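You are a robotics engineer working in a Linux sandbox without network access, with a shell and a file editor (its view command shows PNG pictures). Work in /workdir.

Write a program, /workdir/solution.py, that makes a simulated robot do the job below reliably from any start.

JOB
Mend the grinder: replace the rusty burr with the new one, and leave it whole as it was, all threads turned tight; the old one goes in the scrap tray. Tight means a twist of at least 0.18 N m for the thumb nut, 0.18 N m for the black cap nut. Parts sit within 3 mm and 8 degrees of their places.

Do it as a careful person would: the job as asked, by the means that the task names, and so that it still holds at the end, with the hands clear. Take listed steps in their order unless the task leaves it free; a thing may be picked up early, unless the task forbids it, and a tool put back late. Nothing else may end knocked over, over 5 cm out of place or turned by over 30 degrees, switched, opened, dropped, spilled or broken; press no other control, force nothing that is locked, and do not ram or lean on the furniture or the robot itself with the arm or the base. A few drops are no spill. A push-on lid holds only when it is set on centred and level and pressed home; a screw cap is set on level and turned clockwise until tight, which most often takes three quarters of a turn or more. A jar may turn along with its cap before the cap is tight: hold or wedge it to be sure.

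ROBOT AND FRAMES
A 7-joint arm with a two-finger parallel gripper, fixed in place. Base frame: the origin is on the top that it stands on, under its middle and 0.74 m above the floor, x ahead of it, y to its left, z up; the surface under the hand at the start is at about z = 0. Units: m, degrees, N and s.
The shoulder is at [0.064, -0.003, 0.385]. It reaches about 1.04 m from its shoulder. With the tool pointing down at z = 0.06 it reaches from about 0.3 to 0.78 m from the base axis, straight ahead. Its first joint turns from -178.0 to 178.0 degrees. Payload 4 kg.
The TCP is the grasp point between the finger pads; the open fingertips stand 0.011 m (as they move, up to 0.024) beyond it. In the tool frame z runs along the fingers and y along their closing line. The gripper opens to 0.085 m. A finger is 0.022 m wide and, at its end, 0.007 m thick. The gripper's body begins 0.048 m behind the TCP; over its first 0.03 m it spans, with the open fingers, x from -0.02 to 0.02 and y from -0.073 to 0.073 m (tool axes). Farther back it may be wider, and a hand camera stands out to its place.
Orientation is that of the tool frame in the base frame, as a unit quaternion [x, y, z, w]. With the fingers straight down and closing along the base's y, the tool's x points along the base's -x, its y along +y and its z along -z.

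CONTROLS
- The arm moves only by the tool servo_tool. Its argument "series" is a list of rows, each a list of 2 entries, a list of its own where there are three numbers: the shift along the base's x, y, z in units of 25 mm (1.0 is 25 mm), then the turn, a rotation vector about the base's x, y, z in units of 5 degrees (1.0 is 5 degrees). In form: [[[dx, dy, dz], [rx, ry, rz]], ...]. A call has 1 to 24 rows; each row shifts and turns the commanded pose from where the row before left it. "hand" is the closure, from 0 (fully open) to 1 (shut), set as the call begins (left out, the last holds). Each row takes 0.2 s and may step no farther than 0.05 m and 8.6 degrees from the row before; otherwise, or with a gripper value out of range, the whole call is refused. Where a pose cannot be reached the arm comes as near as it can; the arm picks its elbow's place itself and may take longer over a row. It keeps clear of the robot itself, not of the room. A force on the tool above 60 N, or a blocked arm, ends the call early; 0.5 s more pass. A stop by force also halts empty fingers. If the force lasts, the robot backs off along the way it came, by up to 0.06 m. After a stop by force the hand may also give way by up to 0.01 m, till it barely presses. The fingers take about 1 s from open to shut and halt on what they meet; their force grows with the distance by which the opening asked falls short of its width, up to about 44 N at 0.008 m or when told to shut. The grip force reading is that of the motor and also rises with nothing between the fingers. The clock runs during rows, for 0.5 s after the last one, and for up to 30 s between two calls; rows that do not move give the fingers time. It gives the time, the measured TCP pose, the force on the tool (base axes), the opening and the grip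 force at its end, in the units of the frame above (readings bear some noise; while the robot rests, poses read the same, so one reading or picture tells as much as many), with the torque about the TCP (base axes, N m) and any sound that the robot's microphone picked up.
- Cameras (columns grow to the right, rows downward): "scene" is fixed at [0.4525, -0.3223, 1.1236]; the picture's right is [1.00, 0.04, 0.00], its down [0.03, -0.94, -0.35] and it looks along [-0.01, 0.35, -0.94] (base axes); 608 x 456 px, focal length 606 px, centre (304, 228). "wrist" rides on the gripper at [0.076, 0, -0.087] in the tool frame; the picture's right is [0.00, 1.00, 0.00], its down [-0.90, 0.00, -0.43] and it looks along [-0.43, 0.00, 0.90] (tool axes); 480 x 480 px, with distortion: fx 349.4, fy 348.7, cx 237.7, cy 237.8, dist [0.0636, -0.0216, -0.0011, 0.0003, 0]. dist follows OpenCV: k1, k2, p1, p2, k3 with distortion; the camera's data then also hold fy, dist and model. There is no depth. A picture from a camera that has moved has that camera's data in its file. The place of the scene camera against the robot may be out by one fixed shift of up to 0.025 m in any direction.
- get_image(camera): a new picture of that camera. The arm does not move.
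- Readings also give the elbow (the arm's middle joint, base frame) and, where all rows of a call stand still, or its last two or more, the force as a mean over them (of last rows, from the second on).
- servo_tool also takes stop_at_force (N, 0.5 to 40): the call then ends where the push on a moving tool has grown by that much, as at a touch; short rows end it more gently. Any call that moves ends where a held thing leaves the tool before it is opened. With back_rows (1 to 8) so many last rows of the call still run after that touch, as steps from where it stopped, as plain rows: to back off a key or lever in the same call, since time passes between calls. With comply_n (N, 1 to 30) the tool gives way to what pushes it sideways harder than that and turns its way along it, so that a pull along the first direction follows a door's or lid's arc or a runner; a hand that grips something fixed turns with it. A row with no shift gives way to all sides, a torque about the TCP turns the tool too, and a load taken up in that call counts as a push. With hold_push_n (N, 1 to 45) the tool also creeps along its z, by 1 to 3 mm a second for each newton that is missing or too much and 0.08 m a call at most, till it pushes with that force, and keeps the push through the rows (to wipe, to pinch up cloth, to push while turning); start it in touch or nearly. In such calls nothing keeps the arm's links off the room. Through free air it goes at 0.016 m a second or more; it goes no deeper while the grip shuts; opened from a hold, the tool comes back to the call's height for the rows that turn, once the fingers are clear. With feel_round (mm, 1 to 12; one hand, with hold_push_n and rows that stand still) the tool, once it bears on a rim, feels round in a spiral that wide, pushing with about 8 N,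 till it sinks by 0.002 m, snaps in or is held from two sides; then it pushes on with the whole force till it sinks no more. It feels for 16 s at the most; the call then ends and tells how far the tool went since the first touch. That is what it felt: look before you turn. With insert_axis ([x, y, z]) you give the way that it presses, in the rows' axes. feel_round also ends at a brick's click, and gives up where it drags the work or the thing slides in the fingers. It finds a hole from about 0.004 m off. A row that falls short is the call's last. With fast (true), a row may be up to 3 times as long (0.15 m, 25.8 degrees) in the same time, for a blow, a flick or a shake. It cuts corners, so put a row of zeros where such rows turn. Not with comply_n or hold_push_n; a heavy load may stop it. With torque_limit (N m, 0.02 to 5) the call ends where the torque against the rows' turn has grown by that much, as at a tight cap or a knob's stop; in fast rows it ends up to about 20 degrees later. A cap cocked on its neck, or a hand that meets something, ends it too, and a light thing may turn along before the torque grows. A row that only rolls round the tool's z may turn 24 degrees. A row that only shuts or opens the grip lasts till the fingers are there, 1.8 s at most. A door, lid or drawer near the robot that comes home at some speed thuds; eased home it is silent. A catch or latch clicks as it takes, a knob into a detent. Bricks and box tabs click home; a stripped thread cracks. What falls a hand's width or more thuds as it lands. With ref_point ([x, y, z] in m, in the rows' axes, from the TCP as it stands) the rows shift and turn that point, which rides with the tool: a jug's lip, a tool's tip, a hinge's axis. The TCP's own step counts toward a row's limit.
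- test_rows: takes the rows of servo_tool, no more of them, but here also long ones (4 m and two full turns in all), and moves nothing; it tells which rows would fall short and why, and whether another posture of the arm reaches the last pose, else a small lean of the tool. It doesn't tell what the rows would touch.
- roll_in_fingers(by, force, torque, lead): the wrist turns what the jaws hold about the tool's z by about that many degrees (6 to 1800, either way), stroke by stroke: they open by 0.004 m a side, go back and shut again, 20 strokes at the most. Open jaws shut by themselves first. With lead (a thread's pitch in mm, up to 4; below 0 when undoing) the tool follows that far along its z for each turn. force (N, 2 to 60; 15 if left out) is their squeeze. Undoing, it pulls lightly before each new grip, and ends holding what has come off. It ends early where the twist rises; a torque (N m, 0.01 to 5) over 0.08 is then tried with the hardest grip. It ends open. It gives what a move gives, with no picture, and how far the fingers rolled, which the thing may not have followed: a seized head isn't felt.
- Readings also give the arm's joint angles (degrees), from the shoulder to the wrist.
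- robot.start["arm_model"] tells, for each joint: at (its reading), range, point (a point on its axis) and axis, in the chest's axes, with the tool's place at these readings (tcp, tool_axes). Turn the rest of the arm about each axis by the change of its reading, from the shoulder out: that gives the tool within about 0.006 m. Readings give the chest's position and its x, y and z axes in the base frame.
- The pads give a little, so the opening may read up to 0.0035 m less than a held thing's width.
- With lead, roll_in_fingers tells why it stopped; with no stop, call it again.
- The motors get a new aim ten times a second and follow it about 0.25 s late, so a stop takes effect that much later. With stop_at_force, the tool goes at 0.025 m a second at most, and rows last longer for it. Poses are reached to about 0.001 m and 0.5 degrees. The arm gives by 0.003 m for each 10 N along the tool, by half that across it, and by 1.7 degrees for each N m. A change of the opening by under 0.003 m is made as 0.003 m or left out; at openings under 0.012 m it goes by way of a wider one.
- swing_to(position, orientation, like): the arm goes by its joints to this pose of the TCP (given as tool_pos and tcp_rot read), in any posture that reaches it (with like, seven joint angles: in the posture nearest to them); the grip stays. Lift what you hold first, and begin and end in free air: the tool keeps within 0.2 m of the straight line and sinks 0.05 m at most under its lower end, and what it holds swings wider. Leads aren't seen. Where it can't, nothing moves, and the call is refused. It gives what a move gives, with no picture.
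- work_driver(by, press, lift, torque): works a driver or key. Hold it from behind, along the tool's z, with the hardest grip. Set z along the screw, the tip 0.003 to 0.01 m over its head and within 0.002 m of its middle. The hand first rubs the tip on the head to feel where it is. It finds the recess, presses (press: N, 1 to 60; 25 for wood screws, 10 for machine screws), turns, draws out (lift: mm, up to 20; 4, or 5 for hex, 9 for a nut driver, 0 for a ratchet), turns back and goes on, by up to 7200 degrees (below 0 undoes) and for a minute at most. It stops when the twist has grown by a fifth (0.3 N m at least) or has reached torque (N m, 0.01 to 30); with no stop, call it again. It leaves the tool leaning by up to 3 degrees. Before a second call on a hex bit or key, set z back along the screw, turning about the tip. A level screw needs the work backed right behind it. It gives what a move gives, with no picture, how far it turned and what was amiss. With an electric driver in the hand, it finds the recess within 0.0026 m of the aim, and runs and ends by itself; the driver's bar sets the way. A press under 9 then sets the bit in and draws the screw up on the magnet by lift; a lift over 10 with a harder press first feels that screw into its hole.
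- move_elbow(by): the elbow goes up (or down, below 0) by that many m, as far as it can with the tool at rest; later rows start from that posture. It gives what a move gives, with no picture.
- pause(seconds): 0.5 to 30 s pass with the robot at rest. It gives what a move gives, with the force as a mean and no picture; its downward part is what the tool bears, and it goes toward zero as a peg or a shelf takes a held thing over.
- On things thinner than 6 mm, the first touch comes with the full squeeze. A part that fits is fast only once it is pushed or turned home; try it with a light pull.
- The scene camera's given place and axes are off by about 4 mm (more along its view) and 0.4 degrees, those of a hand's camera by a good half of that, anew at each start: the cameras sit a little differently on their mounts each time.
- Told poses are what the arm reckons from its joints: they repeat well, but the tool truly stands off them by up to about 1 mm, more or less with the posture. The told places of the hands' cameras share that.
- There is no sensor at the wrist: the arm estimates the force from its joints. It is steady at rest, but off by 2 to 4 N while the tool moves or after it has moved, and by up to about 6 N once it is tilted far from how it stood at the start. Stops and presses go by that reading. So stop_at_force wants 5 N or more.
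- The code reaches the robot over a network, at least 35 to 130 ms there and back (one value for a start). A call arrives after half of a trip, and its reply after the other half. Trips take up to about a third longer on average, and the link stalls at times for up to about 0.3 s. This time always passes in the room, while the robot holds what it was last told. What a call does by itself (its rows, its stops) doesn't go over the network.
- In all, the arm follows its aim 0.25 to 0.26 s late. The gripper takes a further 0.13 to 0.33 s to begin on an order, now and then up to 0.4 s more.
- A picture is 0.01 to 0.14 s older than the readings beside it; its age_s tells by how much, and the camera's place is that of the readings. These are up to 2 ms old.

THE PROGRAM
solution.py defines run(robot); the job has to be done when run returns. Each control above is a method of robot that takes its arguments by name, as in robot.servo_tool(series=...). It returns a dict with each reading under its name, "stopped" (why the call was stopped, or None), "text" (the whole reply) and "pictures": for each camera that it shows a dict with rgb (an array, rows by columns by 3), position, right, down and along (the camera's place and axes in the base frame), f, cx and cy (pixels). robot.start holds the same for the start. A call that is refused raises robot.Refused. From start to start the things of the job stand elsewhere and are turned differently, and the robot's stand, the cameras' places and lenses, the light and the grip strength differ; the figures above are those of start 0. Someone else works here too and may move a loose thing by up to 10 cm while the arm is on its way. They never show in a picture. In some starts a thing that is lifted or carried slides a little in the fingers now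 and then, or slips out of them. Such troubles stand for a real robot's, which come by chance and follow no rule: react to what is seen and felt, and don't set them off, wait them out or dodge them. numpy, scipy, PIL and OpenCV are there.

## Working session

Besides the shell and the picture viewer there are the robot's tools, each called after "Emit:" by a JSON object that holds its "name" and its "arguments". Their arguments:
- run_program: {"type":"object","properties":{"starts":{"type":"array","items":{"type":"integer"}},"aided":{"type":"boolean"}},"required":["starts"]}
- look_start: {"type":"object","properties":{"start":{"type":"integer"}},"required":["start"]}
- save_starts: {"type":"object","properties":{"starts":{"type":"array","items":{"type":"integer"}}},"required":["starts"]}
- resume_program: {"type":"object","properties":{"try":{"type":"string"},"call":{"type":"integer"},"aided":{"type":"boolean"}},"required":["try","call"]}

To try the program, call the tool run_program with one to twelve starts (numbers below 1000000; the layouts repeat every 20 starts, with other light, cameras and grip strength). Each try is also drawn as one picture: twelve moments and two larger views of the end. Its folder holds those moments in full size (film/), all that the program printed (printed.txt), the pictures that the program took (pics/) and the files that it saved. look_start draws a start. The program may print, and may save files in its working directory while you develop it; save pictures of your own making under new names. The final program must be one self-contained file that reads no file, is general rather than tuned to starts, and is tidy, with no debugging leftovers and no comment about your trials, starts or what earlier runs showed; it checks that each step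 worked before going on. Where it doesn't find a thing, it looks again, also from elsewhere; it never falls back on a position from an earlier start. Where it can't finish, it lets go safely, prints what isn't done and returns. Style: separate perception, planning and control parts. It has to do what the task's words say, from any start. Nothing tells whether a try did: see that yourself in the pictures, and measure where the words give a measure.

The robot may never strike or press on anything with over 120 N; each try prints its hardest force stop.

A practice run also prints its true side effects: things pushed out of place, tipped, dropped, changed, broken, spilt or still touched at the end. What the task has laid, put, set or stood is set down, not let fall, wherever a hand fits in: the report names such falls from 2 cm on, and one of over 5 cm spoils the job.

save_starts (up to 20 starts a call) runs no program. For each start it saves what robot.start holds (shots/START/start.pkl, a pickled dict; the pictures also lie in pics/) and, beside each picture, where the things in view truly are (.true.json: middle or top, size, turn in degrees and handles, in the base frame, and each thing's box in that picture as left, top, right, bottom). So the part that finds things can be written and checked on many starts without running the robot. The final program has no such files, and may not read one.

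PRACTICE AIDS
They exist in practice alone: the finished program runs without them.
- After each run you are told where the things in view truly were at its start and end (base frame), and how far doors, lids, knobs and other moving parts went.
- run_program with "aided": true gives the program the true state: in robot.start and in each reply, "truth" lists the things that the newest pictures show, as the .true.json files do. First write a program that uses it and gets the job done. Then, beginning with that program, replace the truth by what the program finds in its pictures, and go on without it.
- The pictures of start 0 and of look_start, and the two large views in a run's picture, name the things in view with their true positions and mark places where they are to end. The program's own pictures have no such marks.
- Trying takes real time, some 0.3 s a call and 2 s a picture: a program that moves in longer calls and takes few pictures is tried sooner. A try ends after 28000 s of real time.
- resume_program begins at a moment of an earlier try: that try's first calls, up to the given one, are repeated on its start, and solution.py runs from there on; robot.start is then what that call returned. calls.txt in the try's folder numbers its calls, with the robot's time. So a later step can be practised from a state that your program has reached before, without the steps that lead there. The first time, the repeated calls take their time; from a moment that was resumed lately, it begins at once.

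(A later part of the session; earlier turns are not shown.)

```bash
cd /workdir; cat src/c_perception.py
```

```text
# ======================================================================================
# Perception
# ======================================================================================

# How far a pose may be off before a fit: along and about x, y and z.
ON_LEVEL = (0.004, 0.004, 0.0001, 0.1, 0.1, 15)
CROOKED = (0.004, 0.004, 0.004, 10, 10, 10)
ON_POST = (0.0002, 0.0002, 0.004, 0.1, 0.1, 6)
IN_FINGERS = (0.00005, 0.00005, 0.002, 0.1, 0.1, 0.1)
SHIFTED = (0.0007, 0.0005, 0.003, 2, 3, 3)


class View:
    """A picture with its camera. `gap` is the finger gap if the hand's camera took it."""

    def __init__(self, picture, tint=None, gap=None):
        rgb = picture['rgb'].astype(np.float32)
        self.size = np.array(rgb.shape[1::-1])
        self.focal = np.array([picture['f'], picture.get('fy', picture['f'])])
        self.middle = np.array([picture['cx'], picture['cy']])
        self.distortion = np.array(picture.get('dist', np.zeros(5)), float)
        axes = np.column_stack([picture['right'], picture['down'], picture['along']])
        self.pose = shift(*picture['position']) @ turn(*Rotation.from_matrix(axes).as_rotvec(degrees=True))
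        self.tool = None if gap is None else self.pose @ inverse(CAMERA_MOUNT)
        self.hand = [] if gap is None else [(fingers(gap), self.tool)]
        self.light = cv2.GaussianBlur((rgb / 255) ** 2.2, (0, 0), 0.7)
        logs = np.log(cv2.GaussianBlur(rgb, (0, 0), 1.0) + 8)
        across, down = (cv2.Sobel(logs, cv2.CV_32F, *order) / 8 for order in ((1, 0), (0, 1)))
        self.slopes = np.dstack([(a * b).mean(axis=2) for a, b in ((across, across), (across, down), (down, down))])
        self.chroma, self.level = logs[..., [0, 2]] - logs[..., [1]], logs.max(axis=2)
        if tint is None:
            tint = np.median(self.chroma[self.level > np.percentile(self.level, 60)], axis=0)
        self._balance(tint)
        self.move_camera(self.pose)

    def move_camera(self, pose):
        self.pose = pose
        self.hand_mask = self.silhouette(self.hand, grow=8)

    def add_to_hand(self, shape, held):
        self.hand.append((shape, self.tool @ held))
        self.move_camera(self.pose)

    def balance_on(self, points):
        """Take the table's colour from these points, most of which show it."""
        pixels = np.round(self.project(points)).astype(int).clip(0, self.size - 1)
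        self._balance(np.median(self.chroma[pixels[:, 1], pixels[:, 0]], axis=0))

    def _balance(self, tint):
        """Colours are log ratios against the table, which cancels the camera's cast and exposure."""
        plain = self.level > np.percentile(self.level, 80)
        for tolerance in (0.08, 0.05, 0.03):
            alike = (np.linalg.norm(self.chroma - tint, axis=2) < tolerance) & (self.level > np.median(self.level) - 0.3)
            if alike.mean() > 0.05:
                plain, tint = alike, np.median(self.chroma[alike], axis=0)
        self.tint = tint
        red, blue = np.moveaxis(self.chroma - tint, 2, 0)
        bright = self.level - np.median(self.level[plain])
        warmth = np.clip((red - blue) / 2, 0, np.clip(-0.25 * bright, 0, 0.07))
        table = (np.hypot(red - warmth, blue + warmth) < 0.055) & (bright > -0.6)
        black = (bright < -0.55) & (red < 0.12) & (blue > 0.04) & (blue < 0.5)
        # Steel mirrors the table, so it also shows by its flutes and edges. The crank's knob is tan.
        rough = cv2.morphologyEx(bright, cv2.MORPH_GRADIENT, disc(2)) > 0.16
        steel = opened((rough | ~table) & (red < 0.2) & (np.abs(blue - 0.1) < 0.35), 2)
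        steel = opened(ndimage.binary_fill_holes(~opened(~steel, 3)), 4)
        self.masks = {'table': table,
                      'glare': (self.level > np.log(250)) & (bright > 0.05),
                      'steel': steel,
                      'yellow': (blue < -0.35) & (red < 0.4),
                      'red': (red > 0.42) & (blue > 0.0),
                      'rust': (red > 0.2) & (red - blue > 0.41) & (blue > -0.35),
                      'blue': (blue > 0.45) & (red < -0.15),
                      'black': black,
                      'matt black': grown(opened(black, 6), 3)}

    def mask(self, colour):
        return self.masks[colour] & ~self.hand_mask

    def pixels(self, points):
        """Pixels of points in the camera's frame."""
        x, y = (points[:, :2] / np.maximum(points[:, 2:], 0.005)).T
        k1, k2, p1, p2, k3 = self.distortion
        r = np.minimum(x * x + y * y, 1.5)
        gain = 1 + r * (k1 + r * (k2 + r * k3))
        bent = [x * gain + 2 * p1 * x * y + p2 * (r + 2 * x * x), y * gain + p1 * (r + 2 * y * y) + 2 * p2 * x * y]
        return np.column_stack(bent) * self.focal + self.middle

    def project(self, points):
        return self.pixels(apply(inverse(self.pose), points))

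    def lookup(self, mask, points):
        """The mask's value at each point; False outside the picture."""
        pixels = np.round(self.project(points)).astype(int)
        inside = ((pixels >= 0) & (pixels < self.size)).all(axis=1)
        pixels[~inside] = 0
        return inside & mask[pixels[:, 1], pixels[:, 0]]

    def on_level(self, pixel, level):
        """The point at that height which a pixel shows."""
        ideal = cv2.undistortPoints(((pixel - self.middle) / self.focal).reshape(1, 1, 2), np.eye(3), self.distortion)
        ray = self.pose[:3, :3] @ np.append(ideal, 1.0)
        return self.pose[:3, 3] + ray * (level - self.pose[2, 3]) / min(ray[2], -1e-3)

    def silhouette(self, bodies, grow=0):
        mask = np.zeros(self.size[::-1], np.uint8)
        for shape, pose in bodies:
            to_camera = inverse(self.pose) @ pose
            for solid in shape.solids:
                corners = apply(to_camera, solid.corners)
                if corners[:, 2].min() > 0.0:
                    outline = cv2.convexHull(np.round(self.pixels(corners).clip(-4000, 4000) * 4).astype(np.int32))
                    cv2.fillConvexPoly(mask, outline, 1, shift=2)
        return grown(mask, grow)

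    def edge_support(self, shape, pose, offsets):
        """How much of the shape's edges would lie on the picture's, for each offset of its position."""
        points, spans = shape.visible_edges(apply(inverse(pose), self.pose[:3, 3]))
        every = slice(None, None, len(points) // 120 + 1)
        pixels = self.project(apply(pose, points[every]))
        along = self.project(apply(pose, points[every] + spans[every])) - pixels
        x, y = unit(along).T
        centre = apply(pose, [shape.centre])
        moved = (pixels + (self.project(centre + offsets) - self.project(centre))[:, None]).astype(np.float32)
        slopes = cv2.remap(self.slopes * ~self.hand_mask[..., None], moved[..., 0], moved[..., 1], cv2.INTER_LINEAR)
        energy = np.maximum((slopes * np.column_stack([y * y, -2 * x * y, x * x])).sum(axis=2), 0)
        return energy / (energy + 0.05 ** 2) @ np.linalg.norm(along, axis=1)

    def match_edges(self, shape, to_camera, reach, scenery):
        """Look up to `reach` pixels to either side of the shape's visible edges for edges in the picture."""
        points, spans = shape.visible_edges(inverse(to_camera)[:3, 3])
        seen = apply(to_camera, points)
        pixels = self.pixels(seen)
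        keep = (seen[:, 2] > 0.02) & ((pixels > reach + 3) & (pixels < self.size - reach - 4)).all(axis=1)
        for other, pose in self.hand + scenery:
            to_other = inverse(pose) @ self.pose
            keep[keep] = ~other.hides(apply(to_other, seen[keep]), to_other[:3, 3])
        points, pixels = points[keep], pixels[keep]
        along = self.pixels(apply(to_camera, points + spans[keep])) - pixels
        normals = unit(along)[:, ::-1] * [1, -1]
        offsets, weights = self._nearest_edges(pixels, normals, reach) if keep.any() else (np.zeros(0), np.zeros(0))
        return Edges(points, pixels + offsets[:, None] * normals, normals, weights, np.linalg.norm(along, axis=1))

    def _nearest_edges(self, pixels, normals, reach):
        steps = np.arange(-reach - 1, reach + 1.01, 0.5)
        grid = (pixels[:, None] + steps[:, None] * normals[:, None]).astype(np.float32)
        profile = cv2.remap(self.light, grid[..., 0], grid[..., 1], cv2.INTER_LINEAR)
        slope = np.linalg.norm(profile[:, 2:] - profile[:, :-2], axis=2)
        before, here, after = slope[:, :-2], slope[:, 1:-1], slope[:, 2:]
        grey = (profile[:, 2:-2].mean(axis=2) + 1e-4) ** (1 / 2.2)
        contrast = here / (2.2 * grey ** 1.2 * (grey + 0.12))
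        strength = contrast ** 2 / (contrast ** 2 + 0.08 ** 2) * ((here >= before) & (here > after))
        steps = steps[2:-2]
        best = np.arange(len(pixels)), (strength * np.exp(-0.5 * (steps / reach) ** 2)).argmax(axis=1)
        peak = (before - after)[best] / np.minimum((before - 2 * here + after)[best], -1e-9)
        return steps[best[1]] + 0.25 * peak.clip(-1, 1), strength[best]


@dataclass
class Edges:
    """Points of a shape, the picture's edges found for them, and how clear and how long those are."""
    points: np.ndarray
    pixels: np.ndarray
    normals: np.ndarray
    weights: np.ndarray
    lengths: np.ndarray


@dataclass
class Match:
    pose: np.ndarray
    score: float


def best(matches):
    return max(matches, key=lambda match: match.score, default=Match(None, 0.0))


def ranked(matches):
    return sorted(matches, key=lambda match: -match.score)


def disc(radius):
    return cv2.getStructuringElement(cv2.MORPH_ELLIPSE, (2 * radius + 1, 2 * radius + 1))


def opened(mask, radius):
    return cv2.morphologyEx(mask.astype(np.uint8), cv2.MORPH_OPEN, disc(radius)) > 0


def grown(mask, radius):
    return cv2.dilate(mask.astype(np.uint8), disc(radius)) > 0


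def nudge(change):
    """Pose of three shifts and three turns."""
    return shift(*change[:3]) @ turn(*change[3:6])


def fit_edges(shape, views, to_camera, spread, reaches, scenery=()):
    """Find the numbers x, expected within `spread` of zero, that lay the shape on the pictures' edges.

    `to_camera(x, view)` is the shape's pose in a camera. Returns x and the share of the
    shape's visible edges that the pictures then confirm.
    """
    spread = np.array(spread, float)
    x, score = np.zeros(len(spread)), 0.0
    for reach in reaches:
        found = [view.match_edges(shape, to_camera(x * spread, view), reach, list(scenery)) for view in views]

        def misses(at):
            return np.concatenate([((view.pixels(apply(to_camera(at * spread, view), edges.points)) - edges.pixels)
                                    * edges.normals).sum(axis=1) for view, edges in zip(views, found)])

        evidence = np.concatenate([edges.weights * edges.lengths for edges in found])
        miss, step = misses(x), np.zeros(len(x))
        slopes = np.column_stack([(misses(x + 1e-3 * axis) - miss) / 1e-3 for axis in np.eye(len(x))])
        for scale in (reach, reach / 2, reach / 4):
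            weights = evidence / 2.5 / (1 + ((miss + slopes @ step) / scale) ** 2)
            step = -np.linalg.solve(slopes.T @ (weights[:, None] * slopes) + np.eye(len(x)),
                                    slopes.T @ (weights * miss) + x)
        x = x + step
        confirmed = evidence @ np.exp(-0.5 * ((miss + slopes @ step) / 0.8) ** 2)
        score = confirmed / (sum(edges.lengths.sum() for edges in found) + 30)
    return x * spread, float(score)


def fit_pose(shape, views, pose, spread, scenery, axes):
    """Refine a pose; `spread` is how far it may be off along and about `axes`.

    Blur and shade make things look a little larger or smaller, so the size is fitted too.
    """
    rest, middle = inverse(axes) @ pose, shift(*shape.centre)

    def to_camera(x, view):
        swell = middle @ np.diag([1 + x[6]] * 3 + [1]) @ inverse(middle)
        return inverse(view.pose) @ axes @ nudge(x) @ rest @ swell

    spread = (*spread, 0.0004 / np.abs(shape.corners - shape.centre).max())
    change, score = fit_edges(shape, views, to_camera, spread, (6, 4, 3, 2, 2), scenery)
    return Match(axes @ nudge(change) @ rest, score)


def slide(shape, views, pose, reach=0.012):
    """Shift a pose sideways to where the shape's edges meet the most edges of the pictures."""
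    steps = np.arange(-reach, reach + 0.0005, 0.001)
    offsets = np.stack(np.meshgrid(steps, steps, 0.0), axis=-1).reshape(-1, 3)
    return shift(*offsets[sum(view.edge_support(shape, pose, offsets) for view in views).argmax()]) @ pose


def blobs(mask, split=0):
    """Each patch of a mask with its area and middle; also the lumps of a patch that are thicker than `split`."""
    count, labels, stats, middles = cv2.connectedComponentsWithStats(mask.astype(np.uint8))
    areas = stats[:, cv2.CC_STAT_AREA]
    found = [(labels == i, areas[i], middles[i]) for i in range(1, count) if areas[i] >= 20]
    lumps = blobs(opened(mask, split)) if split else []
    return found + [lump for lump in lumps if lump[1] < 0.6 * areas[labels[lump[0]][0]]]


def spot_grinder(view):
    """Rough pose of the grinder, front and back unknown: two yellow nuts with the red hopper between."""
    nuts = [view.on_level(middle, 0.094) for _, _, middle in blobs(view.mask('yellow'))]
    red = view.mask('red')
    plate = np.vstack([circle(0.015, 0.076, x=x) for x in (-0.056, 0.056)] + [circle(0.036, 0.115)])
    matches = [Match(None, 0.25)]
    for i, one in enumerate(nuts):
        for other in nuts[:i]:
            x, y, _ = (one + other) / 2
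            misfit = abs(np.linalg.norm(one - other) / (2 * STUD_X) - 1)
            if misfit < 0.12 and 0.2 < radius_of([x, y]) < 0.9:
                pose = shift(x, y) @ turn(z=math.degrees(math.atan2(*(one - other)[1::-1])))
                matches.append(Match(pose, view.lookup(red, apply(pose, plate)).mean() - misfit))
    return best(matches).pose


def measure_grinder(views, rough, parts):
    """Fit the whole grinder and the mounting error of the hand's camera to pictures from several sides."""
    solids = GRINDER.solids + [Solid(apply(part.seat, solid.corners))
                               for part in parts for solid in part.kind.shape.solids]
    whole = Shape(solids, [apply(part.seat, loop) for part in parts for loop in part.kind.shape.loops], spacing=0.003)
    spread = [0.005, 0.005, 0.001, 0, 0, 2] + [0.003, 0.003, 0.003, 0.3, 0.3, 0.3]
    fits = []
    for start in (rough, rough @ turn(z=180)):
        x, score = fit_edges(whole, views, lambda x, view: inverse(view.pose @ nudge(x[6:])) @ start @ nudge(x),
                             spread, (10, 8, 6, 4, 3, 2, 2))
        fits.append((Match(start @ nudge(x), score), nudge(x[6:])))
    return max(fits, key=lambda fit: fit[0].score)


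class Finder:
    """Looks for one kind of thing among the bodies whose places are known."""

    def __init__(self, kind, grinder, scenery):
        self.kind, self.grinder, self.scenery = kind, grinder, scenery
        self._patches = lru_cache(maxsize=None)(self._unexplained)

    def _unexplained(self, view):
        """Pixels of the thing's colour that no known body accounts for."""
        alike = [(shape, pose) for shape, pose in self.scenery if self.kind.colour in LOOKS[shape]]
        return opened(view.mask(self.kind.colour) & ~view.silhouette(alike, grow=4), 1)

    def hidden(self, view, pose):
        """Whether known bodies would hide much of the thing in this pose."""
        points = apply(pose, self.kind.shape.points)
        behind = [shape.hides(apply(inverse(other), points), apply(inverse(other), view.pose[:3, 3]))
                  for shape, other in self.scenery]
        return np.any(behind, axis=0).mean() > 0.5

    def sightings(self, view):
        """For each patch of the right colour and size on the table or the grinder, the poses that would give it."""
        hidden = view.silhouette(self.scenery, grow=3) | view.hand_mask
        ground = view.mask('table') | hidden
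        found = []
        for patch, area, middle in blobs(self._patches(view), split=7):
            if ground[grown(patch, 8) & ~grown(patch, 4)].mean() > 0.4:
                found.append(self._explain(view, patch, area, middle, hidden))
        return list(filter(None, found))

    def _levels(self, view, pixel):
        """Heights of the surfaces that a thing seen at this pixel may be standing on."""
        def local(level):
            return apply(inverse(self.grinder), view.on_level(pixel, level + self.kind.shape.centre[2]))[:2]

        levels = [] if (np.abs(local(0.0)) < BOARD_HALF).all() else [0.0]
        levels += [level for level in (BOARD_TOP, 0.076, 0.085) if (np.abs(local(level)) < BOARD_HALF).all()]
        reach = 0.02 + np.linalg.norm(self.kind.shape.centre[:2])
        return levels + [level for level in (0.1, 0.115, 0.13, 0.144, 0.156, 0.165)
                         if np.linalg.norm(local(level)) < reach]

    def _explain(self, view, patch, area, middle, hidden):
        shape, matches = self.kind.shape, []
        step = 6 if np.ptp(shape.corners, axis=0).max() > 0.1 else 22.5
        for level in self._levels(view, middle):
            for roll in self.kind.rolls:
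                period = 360 if roll % 180 else self.kind.symmetry
                tries = []
                for yaw in np.arange(0, max(period, 1), step):
                    pose = resting(shape, turn(z=yaw) @ turn(y=roll), level)
                    match = self._lay_over(view, pose, patch, area, middle, hidden)
                    if match is None:
                        break
                    tries.append(match)
                matches += ranked(tries)[:2 if step < 10 else 4]
        return ranked(match for match in matches if match.score > 0.35 * self.kind.fill)

    def _lay_over(self, view, pose, patch, area, middle, hidden):
        """Slide the pose under a patch and score the overlap; None if their sizes differ too much."""
        centre = apply(pose, self.kind.shape.centre)
        target = view.on_level(middle, centre[2])
        pose = shift(*(target - centre)) @ pose
        for last in (False, True):
            outline = view.silhouette([(self.kind.shape, pose)]) & (patch | ~hidden)
            moments = cv2.moments(outline.astype(np.uint8), True)
            if not 0.25 * area < moments['m00'] < 3 * area / self.kind.fill:
                return None
            if last:
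                shared = np.count_nonzero(outline & patch)
                return Match(pose, shared / (area + moments['m00'] - shared))
            drawn = np.array([moments['m10'], moments['m01']]) / moments['m00']
            pose = shift(*(target - view.on_level(drawn, centre[2]))) @ pose

    def candidates(self, view):
        """Places worth a closer look."""
        return [best(self.track([view], match.pose) for match in matches[:3]) for matches in self.sightings(view)]

    def identify(self, views, guess):
        """The best explanation of what close pictures show near a guessed pose."""
        shape = self.kind.shape
        near = apply(guess, shape.centre)
        poses = [match.pose for view in views for matches in self.sightings(view) for match in matches
                 if np.linalg.norm((apply(match.pose, shape.centre) - near)[:2]) < 0.05]
        poses.append(slide(shape, views, guess, reach=0.03))
        fits = ranked(self.track(views, pose) for pose in poses)
        raised = apply(fits[0].pose, shape.corners)[:, 2].min() > 0.01
        if fits[0].score > 0.1 and (raised or fits[0].score < self.kind.sure + 0.08):
            crooked = self._fit_crooked(views, fits[:4])
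            fits = [crooked] if crooked.score > fits[0].score + 0.06 else fits
        return self.either_way_up(views, fits[0])

    def _fit_crooked(self, views, fits):
        """The best fit among poses that lean, as on an edge or on another thing; a random search in rounds."""
        shape, chance = self.kind.shape, np.random.default_rng(0)
        reach = np.minimum(30, np.degrees(0.015 / np.abs(shape.corners - shape.centre).max(axis=0)[[1, 0]]))
        for count in (60, 30):
            crooked = []
            for match in itertools.islice(itertools.cycle(fits), count):
                axes = placed_at(match.pose, apply(match.pose, shape.centre))
                foot = apply(match.pose, shape.corners)[:, 2].min() + chance.choice([0, 0, 0.01, 0.02])
                lean = turn(*chance.uniform(-reach, reach) * chance.choice([0, 1, 1, 1]))
                pose = resting(shape, axes @ lean @ inverse(axes) @ match.pose, foot)
                crooked.append(self.refine(views, slide(shape, views, pose), CROOKED))
            fits = ranked(fits + [self.refine(views, match.pose, CROOKED) for match in ranked(crooked)[:5]])[:3]
        return fits[0]

    def either_way_up(self, views, match):
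        """A nut has much the same outline from both ends, so try it turned over as well."""
        if 180 not in self.kind.rolls:
            return match
        other = self.refine(views, match.pose @ shift(z=2 * self.kind.handle[2]) @ turn(y=180), SHIFTED)
        return other if other.score > match.score + 0.02 else match

    def track(self, views, pose):
        """Fit a thing that lies as the pose says, but maybe a little to one side."""
        return self.refine(views, slide(self.kind.shape, views, pose), ON_LEVEL)

    def follow(self, views, pose, spread, axes):
        """Fit a thing that may have slid along the z of `axes` or swung about their y."""
        match = self.refine(views, pose, spread, axes)
        if match.score > self.kind.sure + 0.12:
            return match
        moved = best(self.refine(views, axes @ shift(z=slid) @ turn(y=swung) @ inverse(axes) @ pose, SHIFTED, axes)
                     for slid in (-0.008, -0.004, 0, 0.004, 0.008) for swung in range(-24, 25, 6))
        return moved if moved.score > match.score + 0.06 else match

    def refine(self, views, pose, spread, axes=None):
        axes = shift(*apply(pose, self.kind.shape.centre)) if axes is None else axes
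        match = fit_pose(self.kind.shape, views, pose, spread, self.scenery, axes)
        return Match(match.pose, match.score * self._colour_agreement(views, match.pose))

    def _colour_agreement(self, views, pose):
        """1 if the thing's colour fills its outline and ends there, else less."""
        shared = either = 0
        for view in views:
            outline = view.silhouette([(self.kind.shape, pose)])
            colour = view.mask(self.kind.colour) | view.mask('glare')
            if self.kind.colour == 'steel':     # the dark disc under the burr is about as wide as the burr
                colour &= ~view.mask('matt black')
            shared += np.count_nonzero(outline & colour)
            either += np.count_nonzero((outline & ~view.hand_mask) | (self._patches(view) & grown(outline, 8)))
        return min(1.0, shared / (either + 1) / self.kind.fill)
```

```bash
cd /workdir; cat src/d_planning.py
```

```text
# ======================================================================================
# Planning
# ======================================================================================

MAP_REACH, FINE_CELL, COARSE_CELL = 0.9, 0.002, 0.006
UNSEEN_SLOPE, UNSEEN_HEIGHT = 2.5, 0.3
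SHOULDER, WRIST_LENGTH, WRIST_RANGE = np.array([*ARM_AXIS, 0.385]), 0.31, (0.25, 0.725)
SWEEP = 105         # the arm works within this bearing to either side
STROKE = 300
PITCHES = (-38, -27, -15, 0, 15, 32, 43, 55)
SELF_RIGHTING = 20  # a part that is set down at this tilt drops on to its foot


def cells(points, cell):
    """Rows and columns of a map that is centred on the arm."""
    index = np.floor((points[:, :2] - ARM_AXIS + MAP_REACH) / cell).astype(int)
    return tuple(index.clip(0, round(2 * MAP_REACH / cell) - 1).T)


class Table:
    """The places that pictures have shown to be bare table, or where a known thing has stood."""

    def __init__(self):
        steps = (np.arange(round(2 * MAP_REACH / COARSE_CELL)) + 0.5) * COARSE_CELL - MAP_REACH
        x, y = np.meshgrid(steps + ARM_AXIS[0], steps + ARM_AXIS[1], indexing='ij')
        self.points = np.dstack([x, y, np.zeros_like(x)])
        self.seen = np.zeros(x.shape, bool)

    def add_view(self, view):
        self.seen |= view.lookup(opened(view.mask('table'), 2), self.points.reshape(-1, 3)).reshape(self.seen.shape)

    def add_body(self, shape, pose):
        foot = np.zeros(self.seen.shape, bool)
        foot[cells(apply(pose, shape.bulk), COARSE_CELL)] = True
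        self.seen |= ndimage.binary_fill_holes(grown(foot, 3))

    def top(self):
        return max(blobs(~opened(~self.seen, 2)), key=lambda blob: blob[1])[0]


class Terrain:
    """A height map of the known bodies. Where the table has not been seen, it rises steeply."""

    def __init__(self, table, bodies):
        self.table, top = table, table.top()
        size = (round(2 * MAP_REACH / FINE_CELL),) * 2
        heights = np.zeros(size, np.float32)
        solids = [apply(pose, solid.corners) for shape, pose in bodies for solid in shape.solids]
        for corners in sorted(solids, key=lambda corners: corners[:, 2].max()):
            outline = cv2.convexHull(np.column_stack(cells(corners, FINE_CELL)[::-1]).astype(np.int32))
            cv2.fillConvexPoly(heights, outline, float(corners[:, 2].max()))
        self.to_edge = ndimage.distance_transform_edt(top) * COARSE_CELL
        self.to_body = ndimage.distance_transform_edt(cv2.resize(heights, top.shape) <= 0) * COARSE_CELL
        unseen = np.minimum(ndimage.distance_transform_edt(~top) * COARSE_CELL * UNSEEN_SLOPE, UNSEEN_HEIGHT)
        heights = np.maximum(heights, cv2.resize(unseen.astype(np.float32), size))
        self.heights = {margin: cv2.dilate(heights, disc(round(margin / FINE_CELL))) for margin in (0.0, 0.006, 0.014)}

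    def headroom(self, points, margin):
        """How far the points stay above everything that is within `margin` of them, seen from above."""
        return float((points[:, 2] - self.heights[margin][cells(points, FINE_CELL)]).min())

    def admits(self, tool, gap, margin):
        """Whether the open hand fits there. Walls are not mapped, so a leaning wrist has to stay over the table."""
        wrist = apply(tool, [[0, 0, -WRIST_LENGTH]])
        if not within_reach(tool) or (tilt_of(tool) < 160 and self.to_edge[cells(wrist, COARSE_CELL)][0] < 0.07):
            return False
        return self.headroom(apply(tool, hand_points(gap)), margin) > -0.002


def within_reach(tool):
    """A hand that leans steeply needs its wrist well out from the base, or the elbow drops."""
    wrist, nearest = apply(tool, [0, 0, -WRIST_LENGTH]), 0.2 if tilt_of(tool) > 160 else 0.33
    return (WRIST_RANGE[0] < np.linalg.norm(wrist - SHOULDER) < WRIST_RANGE[1] and radius_of(wrist) > nearest
            and abs(bearing_of(wrist)) < SWEEP and abs(wrist_angle(tool)) < 160)


def within_sight(point):
    """Whether the hand can come near enough for a close look."""
    return 0.15 < radius_of(point) < MAP_REACH and abs(bearing_of(point)) < SWEEP + 10


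def viewpoint(point, height, wrist):
    """The hand above a point, or as near to it as the arm comes."""
    farthest = math.sqrt(0.71 ** 2 - (height + WRIST_LENGTH - SHOULDER[2]) ** 2)
    bearing, radius = np.clip(bearing_of(point), -SWEEP, SWEEP), np.clip(radius_of(point), 0.3, farthest)
    return tool_pose(apply(shift(*ARM_AXIS) @ turn(z=bearing), [radius, 0, height]), bearing + wrist)


def route(terrain, start, goal, points, clearance, floor):
    """Poses from above `start` to above `goal`, round the arm's base and over what is in the way.

    The hand travels upright and leans only at the two ends. The points, given in the tool's
    frame, keep `clearance` from all bodies and `floor` from the table.
    """
    ends = np.array([[bearing_of(tool[:3, 3]), radius_of(tool[:3, 3]), wrist_angle(tool),
                      *turn_between(turn(x=180), turn(z=-heading_of(tool)) @ tool)] for tool in (start, goal)])
    stations = [ends[0], *(ends * [1, 1, 1, 0, 0, 0] if np.abs(ends[:, 3:]).max() > 20 else []), ends[1]]
    samples = [ends[0]]
    for here, there in zip(stations, stations[1:]):
        swept, stretched, rolled, *leaning = there - here
        length = math.hypot(math.radians(swept) * ends[:, 1].max(), stretched)
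        count = max(length / 0.02, (abs(swept + rolled) + np.linalg.norm(leaning)) / 8,
                    abs(goal[2, 3] - start[2, 3]) / 0.03 / (len(stations) - 1), 1)
        samples += list(np.linspace(here, there, math.ceil(count) + 1)[1:])
    poses, lowest = [], []
    for bearing, radius, wrist, *lean in samples:
        poses.append(shift(*ARM_AXIS) @ turn(z=bearing) @ shift(radius) @ turn(z=wrist) @ turn(*lean) @ turn(x=180))
        swept_points = apply(poses[-1], points)
        lowest.append(max(clearance - terrain.headroom(swept_points, 0.014), floor - swept_points[:, 2].min()))
    rows = np.arange(len(poses))
    lowest = (np.array(lowest) - 0.03 * np.abs(rows - rows[:, None])).max(axis=1)
    direct = np.linspace(max(start[2, 3], lowest[0]), max(goal[2, 3], lowest[-1]), len(poses))
    return [shift(z=height) @ pose for height, pose in zip(np.maximum(lowest, direct), poses)]


@dataclass
class Grasp:
    tool: np.ndarray
    handle: tuple       # the point of the thing that the fingers centre
    width: float        # of the thing there
    gap: float          # of the open fingers
    regrasps: int       # how often it has yet to be set down till it is held along its axis, as for fitting it
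    next_pitch: float   # of the hand when it sets the thing down again
    cost: float


def square_grasps(thing, grinder):
    """Grasps along the axis. The hopper and the crank should go back the way round that they were."""
    kind = thing.kind
    for heading in kind.headings:
        tool = tool_pose([0, 0, kind.grip], heading)
        same_way = kind.symmetry < 180 or within_reach(grinder @ thing.seat @ tool)
        if same_way or kind.symmetry == 180:
            cost = 0.5 * (not same_way) + 0.5 * (kind is CRANK and heading > 0)
            yield Grasp(thing.pose @ tool, (0, 0, 0), kind.width, kind.width + kind.slack, 0, 0, cost)


def stretched_grasps(thing, square):
    """These square grasps leaning towards the arm, to fetch a thing that an upright hand does not reach."""
    handle = (0, 0, thing.kind.grip - 0.014)
    pivot = shift(*apply(thing.pose, handle)) @ turn(z=bearing_of(thing.pose[:3, 3]))
    for grasp, lean in itertools.product(square, (7, 14, 21)):
        tool = pivot @ turn(y=-lean) @ inverse(pivot) @ grasp.tool
        pitch = math.degrees(math.asin(tool[2, 0]))
        yield replace(grasp, tool=tool, handle=handle, regrasps=1, next_pitch=pitch, cost=grasp.cost + 1 + lean / 50)


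def fingertips_at(thing, handle, width, heading, pitch, lift=0.002):
    """The hand with its fingertips round a point of the thing, but `lift` above what that lies on."""
    tool = tool_pose(apply(thing.pose, handle), heading, pitch) @ shift(z=-0.018)
    foot, tips = apply(thing.pose, thing.kind.shape.corners), apply(tool, fingers(width).corners)
    return shift(z=max(0.0, foot[:, 2].min() + lift - tips[:, 2].min())) @ tool


def slanted_grasps(thing):
    """Grasps with the fingertips from which a pitch of the hand stands the thing up, or helps towards that."""
    kind, axis = thing.kind, thing.pose[:3, 2]
    if abs(axis[2]) > 0.9:
        ways = [(heading, kind.handle, kind.width, True) for heading in range(0, 360, 15)]
    else:
        towards = math.degrees(math.atan2(axis[1], axis[0]))
        middle, length = (*kind.handle[:2], kind.shape.centre[2]), 2 * kind.shape.centre[2]
        ways = [(towards + side, kind.handle, kind.width, True) for side in (0, 180)]
        ways += [(towards + side, middle, length, False) for side in (-90, 90)]
    for heading, handle, width, across_axis in ways:
        lean = math.degrees(math.atan2(axis @ turn(z=heading)[:3, 0], axis[2]))
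        stands = 2 if abs(axis[2] + 1) < 0.3 else 1
        outcomes = [(0, stands + 1)]
        if across_axis:
            outcomes.append((math.copysign(np.clip(abs(lean) - SELF_RIGHTING, 0, 70), lean), stands))
        for pitch in PITCHES:
            tool = fingertips_at(thing, handle, width, heading, pitch)
            for change, regrasps in outcomes:
                if PITCHES[0] - 1 <= pitch + change <= PITCHES[-1] + 1:
                    steepest = max(abs(pitch), abs(pitch + change))
                    yield Grasp(tool, handle, width, width + 0.016, regrasps, pitch + change, regrasps + steepest / 200)


def loose_grasps(thing):
    """Grasps from any side, which only serve to fetch the thing out of a tight place."""
    for heading in range(0, 360, 10):
        axes = inverse(thing.pose) @ shift(*apply(thing.pose, thing.kind.handle)) @ turn(z=heading)
        x, y, _ = apply(inverse(axes), thing.kind.shape.points).T
        across = y[np.abs(x) < 0.013]
        handle, width = apply(axes, [0, (across.min() + across.max()) / 2, 0]), np.ptp(across)
        for pitch, lift in itertools.product(PITCHES if width < 0.06 else (), (0.002, 0.011)):
            tool = fingertips_at(thing, handle, width, heading, pitch, lift)
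            yield Grasp(tool, handle, 0.018, width + 0.012, 3, pitch, 3 + abs(pitch) / 200 + 20 * lift + 10 * width)


def grasps(thing, grinder, terrain, heading):
    """The grasps that leave the open hand clear, the best first. `heading` is the hand's present one."""
    found = list(square_grasps(thing, grinder)) if tilt_of(thing.pose) < 40 else []
    found += list(slanted_grasps(thing) if thing.kind.handle else stretched_grasps(thing, found))
    found = [grasp for grasp in found if terrain.admits(grasp.tool, grasp.gap, 0.0)]
    if thing.kind.handle and (thing.failed_grasps or not found):
        found += [grasp for grasp in loose_grasps(thing) if terrain.admits(grasp.tool, grasp.gap, 0.0)]
    for grasp in found:
        grasp.cost += 1.5 * sum(alike(grasp.tool, tool, 0.01, 20) for tool in thing.failed_grasps)
        grasp.cost += 0.4 * (not terrain.admits(grasp.tool, grasp.gap, 0.006))
        grasp.cost += (abs(wrist_angle(grasp.tool)) + abs(wrap(heading_of(grasp.tool) - heading))) / 1500
    return sorted(found, key=lambda grasp: grasp.cost)


def pushes_upright(thing, terrain):
    """For a thing on its side: the way to push it back on to its foot, and poses of the shut hand to start from."""
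    corners = apply(thing.pose, thing.kind.shape.corners)
    way = -unit(thing.pose[:3, 2] * [1, 1, 0])
    start, heading = corners[corners[:, 2].argmax()] + 0.012 * UP - 0.028 * way, math.degrees(math.atan2(*way[1::-1]))
    tools = [tool_pose(start, heading + side) for side in (0, 180, 90, -90)]
    return 0.065 * way, [tool for tool in tools if terrain.admits(tool, 0.0, 0.0)]


def standing_at(shape, held, orientation, place, level):
    """The hand's pose with that orientation in which the thing held rests over a place."""
    thing = orientation @ held
    thing = shift(*(place[:2] - apply(thing, shape.centre)[:2])) @ thing
    return resting(shape, thing, level) @ inverse(held)


def free_places(terrain, scene, near):
    """Points of the bare table, the best first: close by, in easy reach and away from the edges."""
    places = terrain.table.points[::3, ::3].reshape(-1, 3)
    to_edge, to_body = (room[cells(places, COARSE_CELL)] for room in (terrain.to_edge, terrain.to_body))
    radius = radius_of(places)
    cost = (np.linalg.norm(places[:, :2] - near[:2], axis=1) + 3 * np.maximum(0, 0.11 - to_edge)
            + 3 * np.maximum(0, np.abs(radius - 0.48) - 0.11)
            + 0.15 * ~scene.lookup(opened(scene.mask('table'), 10), places))
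    usable = (np.minimum(to_edge, to_body) > 0.03) & (np.abs(radius - 0.5) < 0.2)
    return places[usable][np.argsort(cost[usable])]


def parking_poses(thing, held, grasp, places, grinder, terrain):
    """Poses of the hand for setting a thing down so that it can be taken again, and by a better grasp if need be."""
    shape, orientation = thing.kind.shape, tool_pose([0, 0, 0], 0, grasp.next_pitch)

    def improves(pose):
        after = grasps(replace(thing, pose=thing.kind.settled(pose)), grinder, terrain, 0)
        return after and after[0].regrasps < grasp.regrasps

    for room, improve in ((0.035, grasp.regrasps > 0), (0.015, False)):
        for place in places[:600:6] if improve else places:
            for wrist in sorted(range(-120, 121, 30 if improve else 15), key=abs):
                tool = standing_at(shape, held, turn(z=bearing_of(place) + wrist) @ orientation, place, 0.0)
                outline = cells(apply(tool @ held, shape.bulk), COARSE_CELL)
                if min(terrain.to_edge[outline].min(), terrain.to_body[outline].min()) < room:
                    continue
                if terrain.admits(tool, grasp.gap, 0.014) and (not improve or improves(tool @ held)):
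                    yield tool
                    break


def tray_poses(shape, held, gap, tray, terrain):
    """Poses of the hand for setting a thing down in the tray; it leans only where it has to."""
    options = itertools.product((0, 10, -10, 20, -20, 30, 45), np.linspace(-0.03, 0.03, 5),
                                np.linspace(-0.016, 0.016, 3), (0, -45, 45))
    for lean, x, y, wrist in sorted(options, key=lambda option: abs(option[0]) / 200 + math.hypot(*option[1:3])):
        place = apply(tray, [x, y, 0])
        orientation = turn(z=bearing_of(place)) @ turn(y=-lean) @ tool_pose([0, 0, 0], wrist)
        tool = standing_at(shape, held, orientation, place, TRAY_FLOOR)
        if within_reach(shift(z=0.05) @ tool) and terrain.admits(tool, gap, 0.0):
            yield tool


def seated_poses(part, grinder, held):
    """Poses of the hand with the part in its seat, the best first. A nut starts with the wrist wound back."""
    wanted = STROKE / 2 - 10 if part.threaded else 0
    tools = [grinder @ part.seat @ turn(z=yaw) @ inverse(held) for yaw in np.arange(0, 360, part.kind.symmetry or 10)]
    if part.kind.symmetry < 180:
        tools.sort(key=lambda tool: abs(wrist_angle(tool) - wanted))
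    return list(filter(within_reach, tools))
```

```bash
cd /workdir; sed -n 1,340p src/e_control.py
```

```text
# ======================================================================================
# Control
# ======================================================================================

MOST_TRIES, MOST_STROKES = 8, 20
PULL = 0.003        # a nut that follows a pull this long is not on its thread
TIGHT = 0.3         # N m
SEAT_PLAY = 0.007   # a part that catches on its post stands higher over its seat than this


class Trouble(Exception):
    """A step went wrong and may be tried again."""


class Stuck(Exception):
    """The job cannot be finished."""


class Arm:
    """Motions of the hand. `aim` is the commanded pose, in the frame that the hand's camera reports."""

    def __init__(self, robot):
        self.robot, self.reading = robot, robot.start
        self.offset = np.zeros(3)
        self.aim = self.measured()
        self.loaded = False

    @property
    def gap(self):
        return self.reading['finger_gap']

    @property
    def height(self):
        return self.measured()[2, 3]

    @property
    def flipped(self):
        """Whether a steep lean has left the wrist bent the other way."""
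        twist, bend = self.reading['joint angles'][4:6]
        return abs(twist) > 100 or bend < -20

    def measured(self):
        rotation = Rotation.from_quat(self.reading['tcp_rot']).as_rotvec(degrees=True)
        return shift(*(self.reading['tool_pos'] + self.offset)) @ turn(*rotation)

    def settle_on(self, tool):
        """Take over the pose that came with a picture; it is steadier than the readings."""
        self.offset += 0.3 * (tool[:3, 3] - self.measured()[:3, 3])
        self.aim = tool

    def _rows(self, poses):
        return [[((end - start)[:3, 3] / 0.025).round(5).tolist(), (turn_between(start, end) / 5).round(5).tolist()]
                for start, end in zip([self.aim] + poses, poses)]

    def follow(self, poses, gap=None, **options):
        """Go through the poses, one a row. False if something stopped the arm early."""
        if gap is not None:
            options['hand'] = float(np.clip(1 - gap / FULL_GAP, 0, 1))
            self.loaded = self.loaded and gap == 0
        for first in range(0, len(poses), 24):
            batch = poses[first:first + 24]
            self.reading = self.robot.servo_tool(series=self._rows(batch), **options)
            stopped = bool(self.reading['stopped']) or 'out of reach' in self.reading['text']
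            self.aim = self.measured() if stopped or 'hold_push_n' in options else batch[-1]
            if self.loaded and (self.gap < 0.006 or 'left the tool' in str(self.reading['stopped'])):
                self.loaded = False
                raise Trouble('it slipped out of the fingers')
            if stopped:
                return False
        return True

    def move(self, goal, step=0.02, force=None):
        """Go straight to a pose; with `force`, only as far as a touch. False if it stopped early."""
        start = self.aim
        way, turning = (goal - start)[:3, 3], turn_between(start, goal)
        count = math.ceil(max(np.linalg.norm(way) / step, np.linalg.norm(turning) / 6, 1))

        def along(share):
            return placed_at(turn(*share * turning) @ start, start[:3, 3] + share * way)

        poses = [along(share) for share in np.linspace(0, 1, count + 1)[1:]]
        if self.follow(poses + [goal], **({'stop_at_force': force} if force else {})):
            return True
        if "row's line" in str(self.reading['stopped']):
            self.aim = along((self.aim - start)[:3, 3] @ way / max(way @ way, 1e-9))
        return False

    def rise(self, by, **options):
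        return self.move(shift(z=by) @ self.aim, **options)

    def grip(self):
        self.follow([self.aim], gap=0)

    def open(self, gap):
        self.follow([self.aim], gap=gap)

    @staticmethod
    def rolling(start, angle):
        """Poses that roll the hand about its own axis, anticlockwise as seen from above."""
        return [start @ turn(z=-part) for part in np.linspace(0, angle, math.ceil(abs(angle) / 23) + 1)[1:]]

    def reaches(self, poses):
        picked = poses[:-1:len(poses) // 22 + 1] + poses[-1:]
        return 'fall short' not in self.robot.test_rows(series=self._rows(picked))['text']

    def swing_to(self, tool):
        """Go there in the plain posture, with the elbow up."""
        like = [bearing_of(tool[:3, 3]), 20, 0, 90, 0, 70, wrist_angle(tool)]
        try:
            self.reading = self.robot.swing_to(position=tool[:3, 3].tolist(), like=like,
                                               orientation=Rotation.from_matrix(tool[:3, :3]).as_quat().tolist())
        except self.robot.Refused:
            return False
        self.aim = self.measured()
        return True


class Workshop:
    """What is known of the place, and the moves and looks that keep it up to date."""

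    def __init__(self, robot):
        self.robot, self.arm = robot, Arm(robot)
        self.parts = grinder_parts()
        self.new_burr, self.tray = Thing('new burr', NEW_BURR, shift(z=BOARD_TOP)), Thing('scrap tray', TRAY)
        self.grinder = None
        self.table = Table()
        self.wrist_tint = self.scene_tint = None
        self.wrist_error, self.scene_error = np.eye(4), np.eye(4)
        self.failed_leans = []
        self.load = self.held = self.grasp = None       # the thing in the hand, its pose there and how it was taken

    def bodies(self, without=None):
        return [(GRINDER, self.grinder)] + [(thing.kind.shape, thing.pose)
                                            for thing in self.parts + [self.new_burr, self.tray]
                                            if thing is not without and thing.pose is not None]

    def terrain(self, without=None):
        return Terrain(self.table, self.bodies(without))

    def finder(self, thing):
        return Finder(thing.kind, self.grinder, self.bodies(thing))

    def look(self):
        view = View(self.robot.get_image(camera='wrist')['pictures']['wrist'], self.wrist_tint, self.arm.gap)
        self.arm.settle_on(view.tool)
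        view.move_camera(view.pose @ self.wrist_error)
        return view

    def overlook(self):
        view = View(self.robot.get_image(camera='scene')['pictures']['scene'], self.scene_tint)
        view.move_camera(self.scene_error @ view.pose)
        self.table.add_view(view)
        return view

    def look_from(self, point, height, wrist):
        self.travel(viewpoint(point, height, wrist), descend=False)
        view = self.look()
        if self.load:
            view.add_to_hand(self.load.kind.shape, self.held)
        self.table.add_view(view)
        return view

    def route_to(self, goal, gap, terrain):
        gaps = [self.arm.gap] if gap is None else np.linspace(self.arm.gap, gap, 3)
        points = np.vstack([hand_points(gap) for gap in gaps])
        if self.load:
            points = np.vstack([points, apply(self.held, self.load.kind.shape.bulk)])
        return route(terrain, self.arm.aim, goal, points, clearance=0.015 if self.load else 0.025, floor=0.04)

    def first_reached(self, tools, what):
        """The first of these poses that the arm can get to."""
        terrain = self.terrain()
        for number, tool in enumerate(itertools.islice(tools, 30)):
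            failed = any(np.linalg.norm(tool - other) < 0.2 for other in self.failed_leans)
            if not failed and self.arm.reaches(self.route_to(tool, None, terrain) + [tool]):
                return number, tool
        raise Trouble(f'no way to {what}')

    def travel(self, goal, gap=None, descend=True):
        """Go to a pose over everything that is in the way; without `descend`, stay clear above it."""
        arm = self.arm
        if arm.flipped and tilt_of(arm.aim) > 170:
            self._unwind()
        poses = self.route_to(goal, gap, self.terrain())
        start = arm.aim
        if poses[0][2, 3] > start[2, 3] + 0.001 and not arm.move(poses[0], force=20 if self.load else None):
            if self.load:
                arm.move(start, step=0.004, force=10)
                arm.open(self.grasp.gap)
            raise Trouble('the hand was held back as it rose')
        if not arm.follow(poses + poses[-1:], gap):
            self.failed_leans += [goal] if tilt_of(goal) < 160 else []
            passed = np.argmin([np.linalg.norm(pose - arm.aim) for pose in poses])
            arm.move(poses[max(0, passed - 4)])
            raise Trouble('the arm stopped on its way')
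        if descend and poses[-1][2, 3] > goal[2, 3] + 0.001 and not arm.move(goal, force=10):
            raise Trouble('the hand met something on its way down')

    def _unwind(self):
        """Swing back to the plain posture, high above everything."""
        arm = self.arm
        arm.rise(max(0.0, 0.33 - arm.height), force=20)
        arm.swing_to(viewpoint(arm.aim[:3, 3], 0.38, 0))

    # Finding things

    def survey(self):
        """Measure the grinder and the errors of both cameras, map the table and find the loose things."""
        scenes, rough = self._spot_grinder()
        views = [self.look()]
        ring = apply(rough, circle(0.17, 0.0, sides=100))
        views[0].balance_on(ring[views[0].lookup(~views[0].hand_mask, ring)])
        self.wrist_tint = views[0].tint
        close = spot_grinder(views[0])
        rough = rough if close is None else close
        for wrist in (-120, 0, 120):
            self.arm.move(viewpoint(rough[:3, 3], 0.24, (wrist + wrist_angle(self.arm.aim)) / 2), step=0.04)
            self.arm.move(viewpoint(rough[:3, 3], 0.24, wrist), step=0.04)
            views.append(self.look())
        match, self.wrist_error = measure_grinder(views, rough, self.parts)
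        if match.score < 0.35:
            raise Trouble('the pictures do not show a whole grinder')
        self.grinder = match.pose
        for part in self.parts:
            part.pose = part.last = self.grinder @ part.seat
        self.table.add_body(GRINDER, self.grinder)
        for view in views:
            view.move_camera(view.pose @ self.wrist_error)
            self.table.add_view(view)
        for scene in scenes:
            scene.balance_on(ring)
            self.scene_tint, seen = scene.tint, spot_grinder(scene)
            if seen is not None:
                self.scene_error = shift(*(self.grinder - seen)[:3, 3])
        for scene in scenes:
            scene.move_camera(self.scene_error @ scene.pose)
            self.table.add_view(scene)
        views = [self.overlook()] + scenes
        for thing in (self.tray, self.new_burr):
            self.find(thing, views)

    def _spot_grinder(self):
        """Find the grinder roughly, with the arm moved about if need be, and go high above it."""
        arm, scenes = self.arm, []
        for bearing in (None, 0, 45, -45, 90, -90):
            arm.move(placed_at(arm.aim, [*arm.aim[:2, 3], 0.42]), step=0.04)
            if bearing is not None:
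                arm.swing_to(viewpoint(apply(shift(*ARM_AXIS) @ turn(z=bearing), [0.5, 0, 0]), 0.42, 0))
            scenes.append(View(self.robot.get_image(camera='scene')['pictures']['scene']))
            rough = spot_grinder(scenes[-1])
            if rough is None:
                rough = spot_grinder(self.look())
            if rough is not None and any(arm.swing_to(viewpoint(rough[:3, 3], z, 0)) for z in (0.42, 0.38, 0.34)):
                arm.move(viewpoint(rough[:3, 3], 0.32, 0), step=0.04)
                return scenes, rough
        raise Stuck('the grinder was not found')

    def find(self, thing, views=()):
        """Search for a thing: in these pictures, round the hand and where it last was, then all over the table."""
        thing.pose, tried = None, []
        for views in itertools.chain([views], self._search_views()):
            finder = self.finder(thing)
            candidates, fresh = [match for view in views for match in finder.candidates(view)], 0
            if views and thing.last is not None:
                candidates.append(Match(thing.last, 0.15))
            for match in ranked(candidates):
                place = apply(match.pose, thing.kind.shape.centre)
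                if match.score < 0.12 or fresh == 2 or not within_sight(place):
                    continue
                if all(np.linalg.norm(place - other) > 0.02 for other in tried):
                    tried.append(place)
                    fresh += 1
                    if self._inspect(thing, match.pose):
                        return
        raise Stuck(f'the {thing.name} was not found')

    def _search_views(self):
        start = self.arm.aim[:3, 3].copy()
        yield [self.look_from(start, 0.25, float(np.clip(wrist_angle(self.arm.aim), -120, 120)))]
        yield [self.look_from(start, 0.3, wrist) for wrist in (-120, 0, 120)] + [self.overlook()]
        places = self.table.points[::30, ::30][self.table.top()[::30, ::30]]
        for place in sorted(filter(within_sight, places), key=lambda place: np.linalg.norm(place - start)):
            yield [self.look_from(place, 0.3, 0)]

    def _inspect(self, thing, guess):
        """Look closely from two sides, and note the thing's pose if it is there."""
        shape = thing.kind.shape
        place = apply(guess, shape.centre)
        height = apply(guess, shape.corners)[:, 2].max() + 0.06 + 0.6 * np.ptp(shape.corners, axis=0).max()
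        side = math.copysign(55, wrist_angle(self.arm.aim))
        views = [self.look_from(place, height, wrist) for wrist in (side, -side)]
        match = self.finder(thing).identify(views, guess)
        disproved = sum(alike(match.pose, pose, 0.005, 181) for pose in thing.empty_places) > 1
        if match.score >= thing.kind.sure and not disproved:
            self.note(thing, match.pose)
        return thing.pose is not None

    def confirm(self, thing, view, rigour=0.75):
        """Check in one close picture that a thing is about where it should be, and note just where."""
        finder = self.finder(thing)
        if finder.hidden(view, thing.pose):
            return
        if self.on_post(thing):
            match = finder.follow([view], thing.pose, ON_POST, placed_at(view.tool, thing.pose[:3, 3]))
        else:
            match = finder.track([view], thing.pose)
        thing.pose = None
        if match.score < rigour * thing.kind.sure:
            raise Trouble('it is not where it was expected')
        self.note(thing, match.pose)

    def note(self, thing, pose):
        """Record a pose, less the small tilts and heights that only come from the fit."""
        thing.pose = pose = thing.kind.plainest(pose, thing.last)
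        if tilt_of(pose) < 4:
            pose = tilted(pose, thing.kind.shape.centre, 0)
        if self.on_post(thing):
            seat = self.grinder @ thing.seat
            if self.seated(thing) and (tilt_of(pose) < 4 or thing.kind is not CRANK):
                pose = placed_at(tilted(pose, [0, 0, 0], 0), seat[:3, 3])
            pose = placed_at(pose, [*seat[:2, 3], pose[2, 3]])
        elif abs(apply(pose, thing.kind.shape.corners)[:, 2].min()) < 0.003:
            pose = resting(thing.kind.shape, pose, 0.0)
        self.table.add_body(thing.kind.shape, pose)
        thing.pose = thing.last = pose

    def _from_seat(self, thing):
        return inverse(self.grinder @ thing.seat) @ thing.pose

    def on_post(self, thing):
        if thing.seat is None or thing.pose is None:
            return False
        off = self._from_seat(thing)
        return np.linalg.norm(off[:2, 3]) < 0.005 and tilt_of(off) < 25 and off[2, 3] > -0.006

    def seated(self, thing):
        """Whether it sits in its place. The crank droops on the spindle till the cap nut clamps it."""
        if not self.on_post(thing):
```

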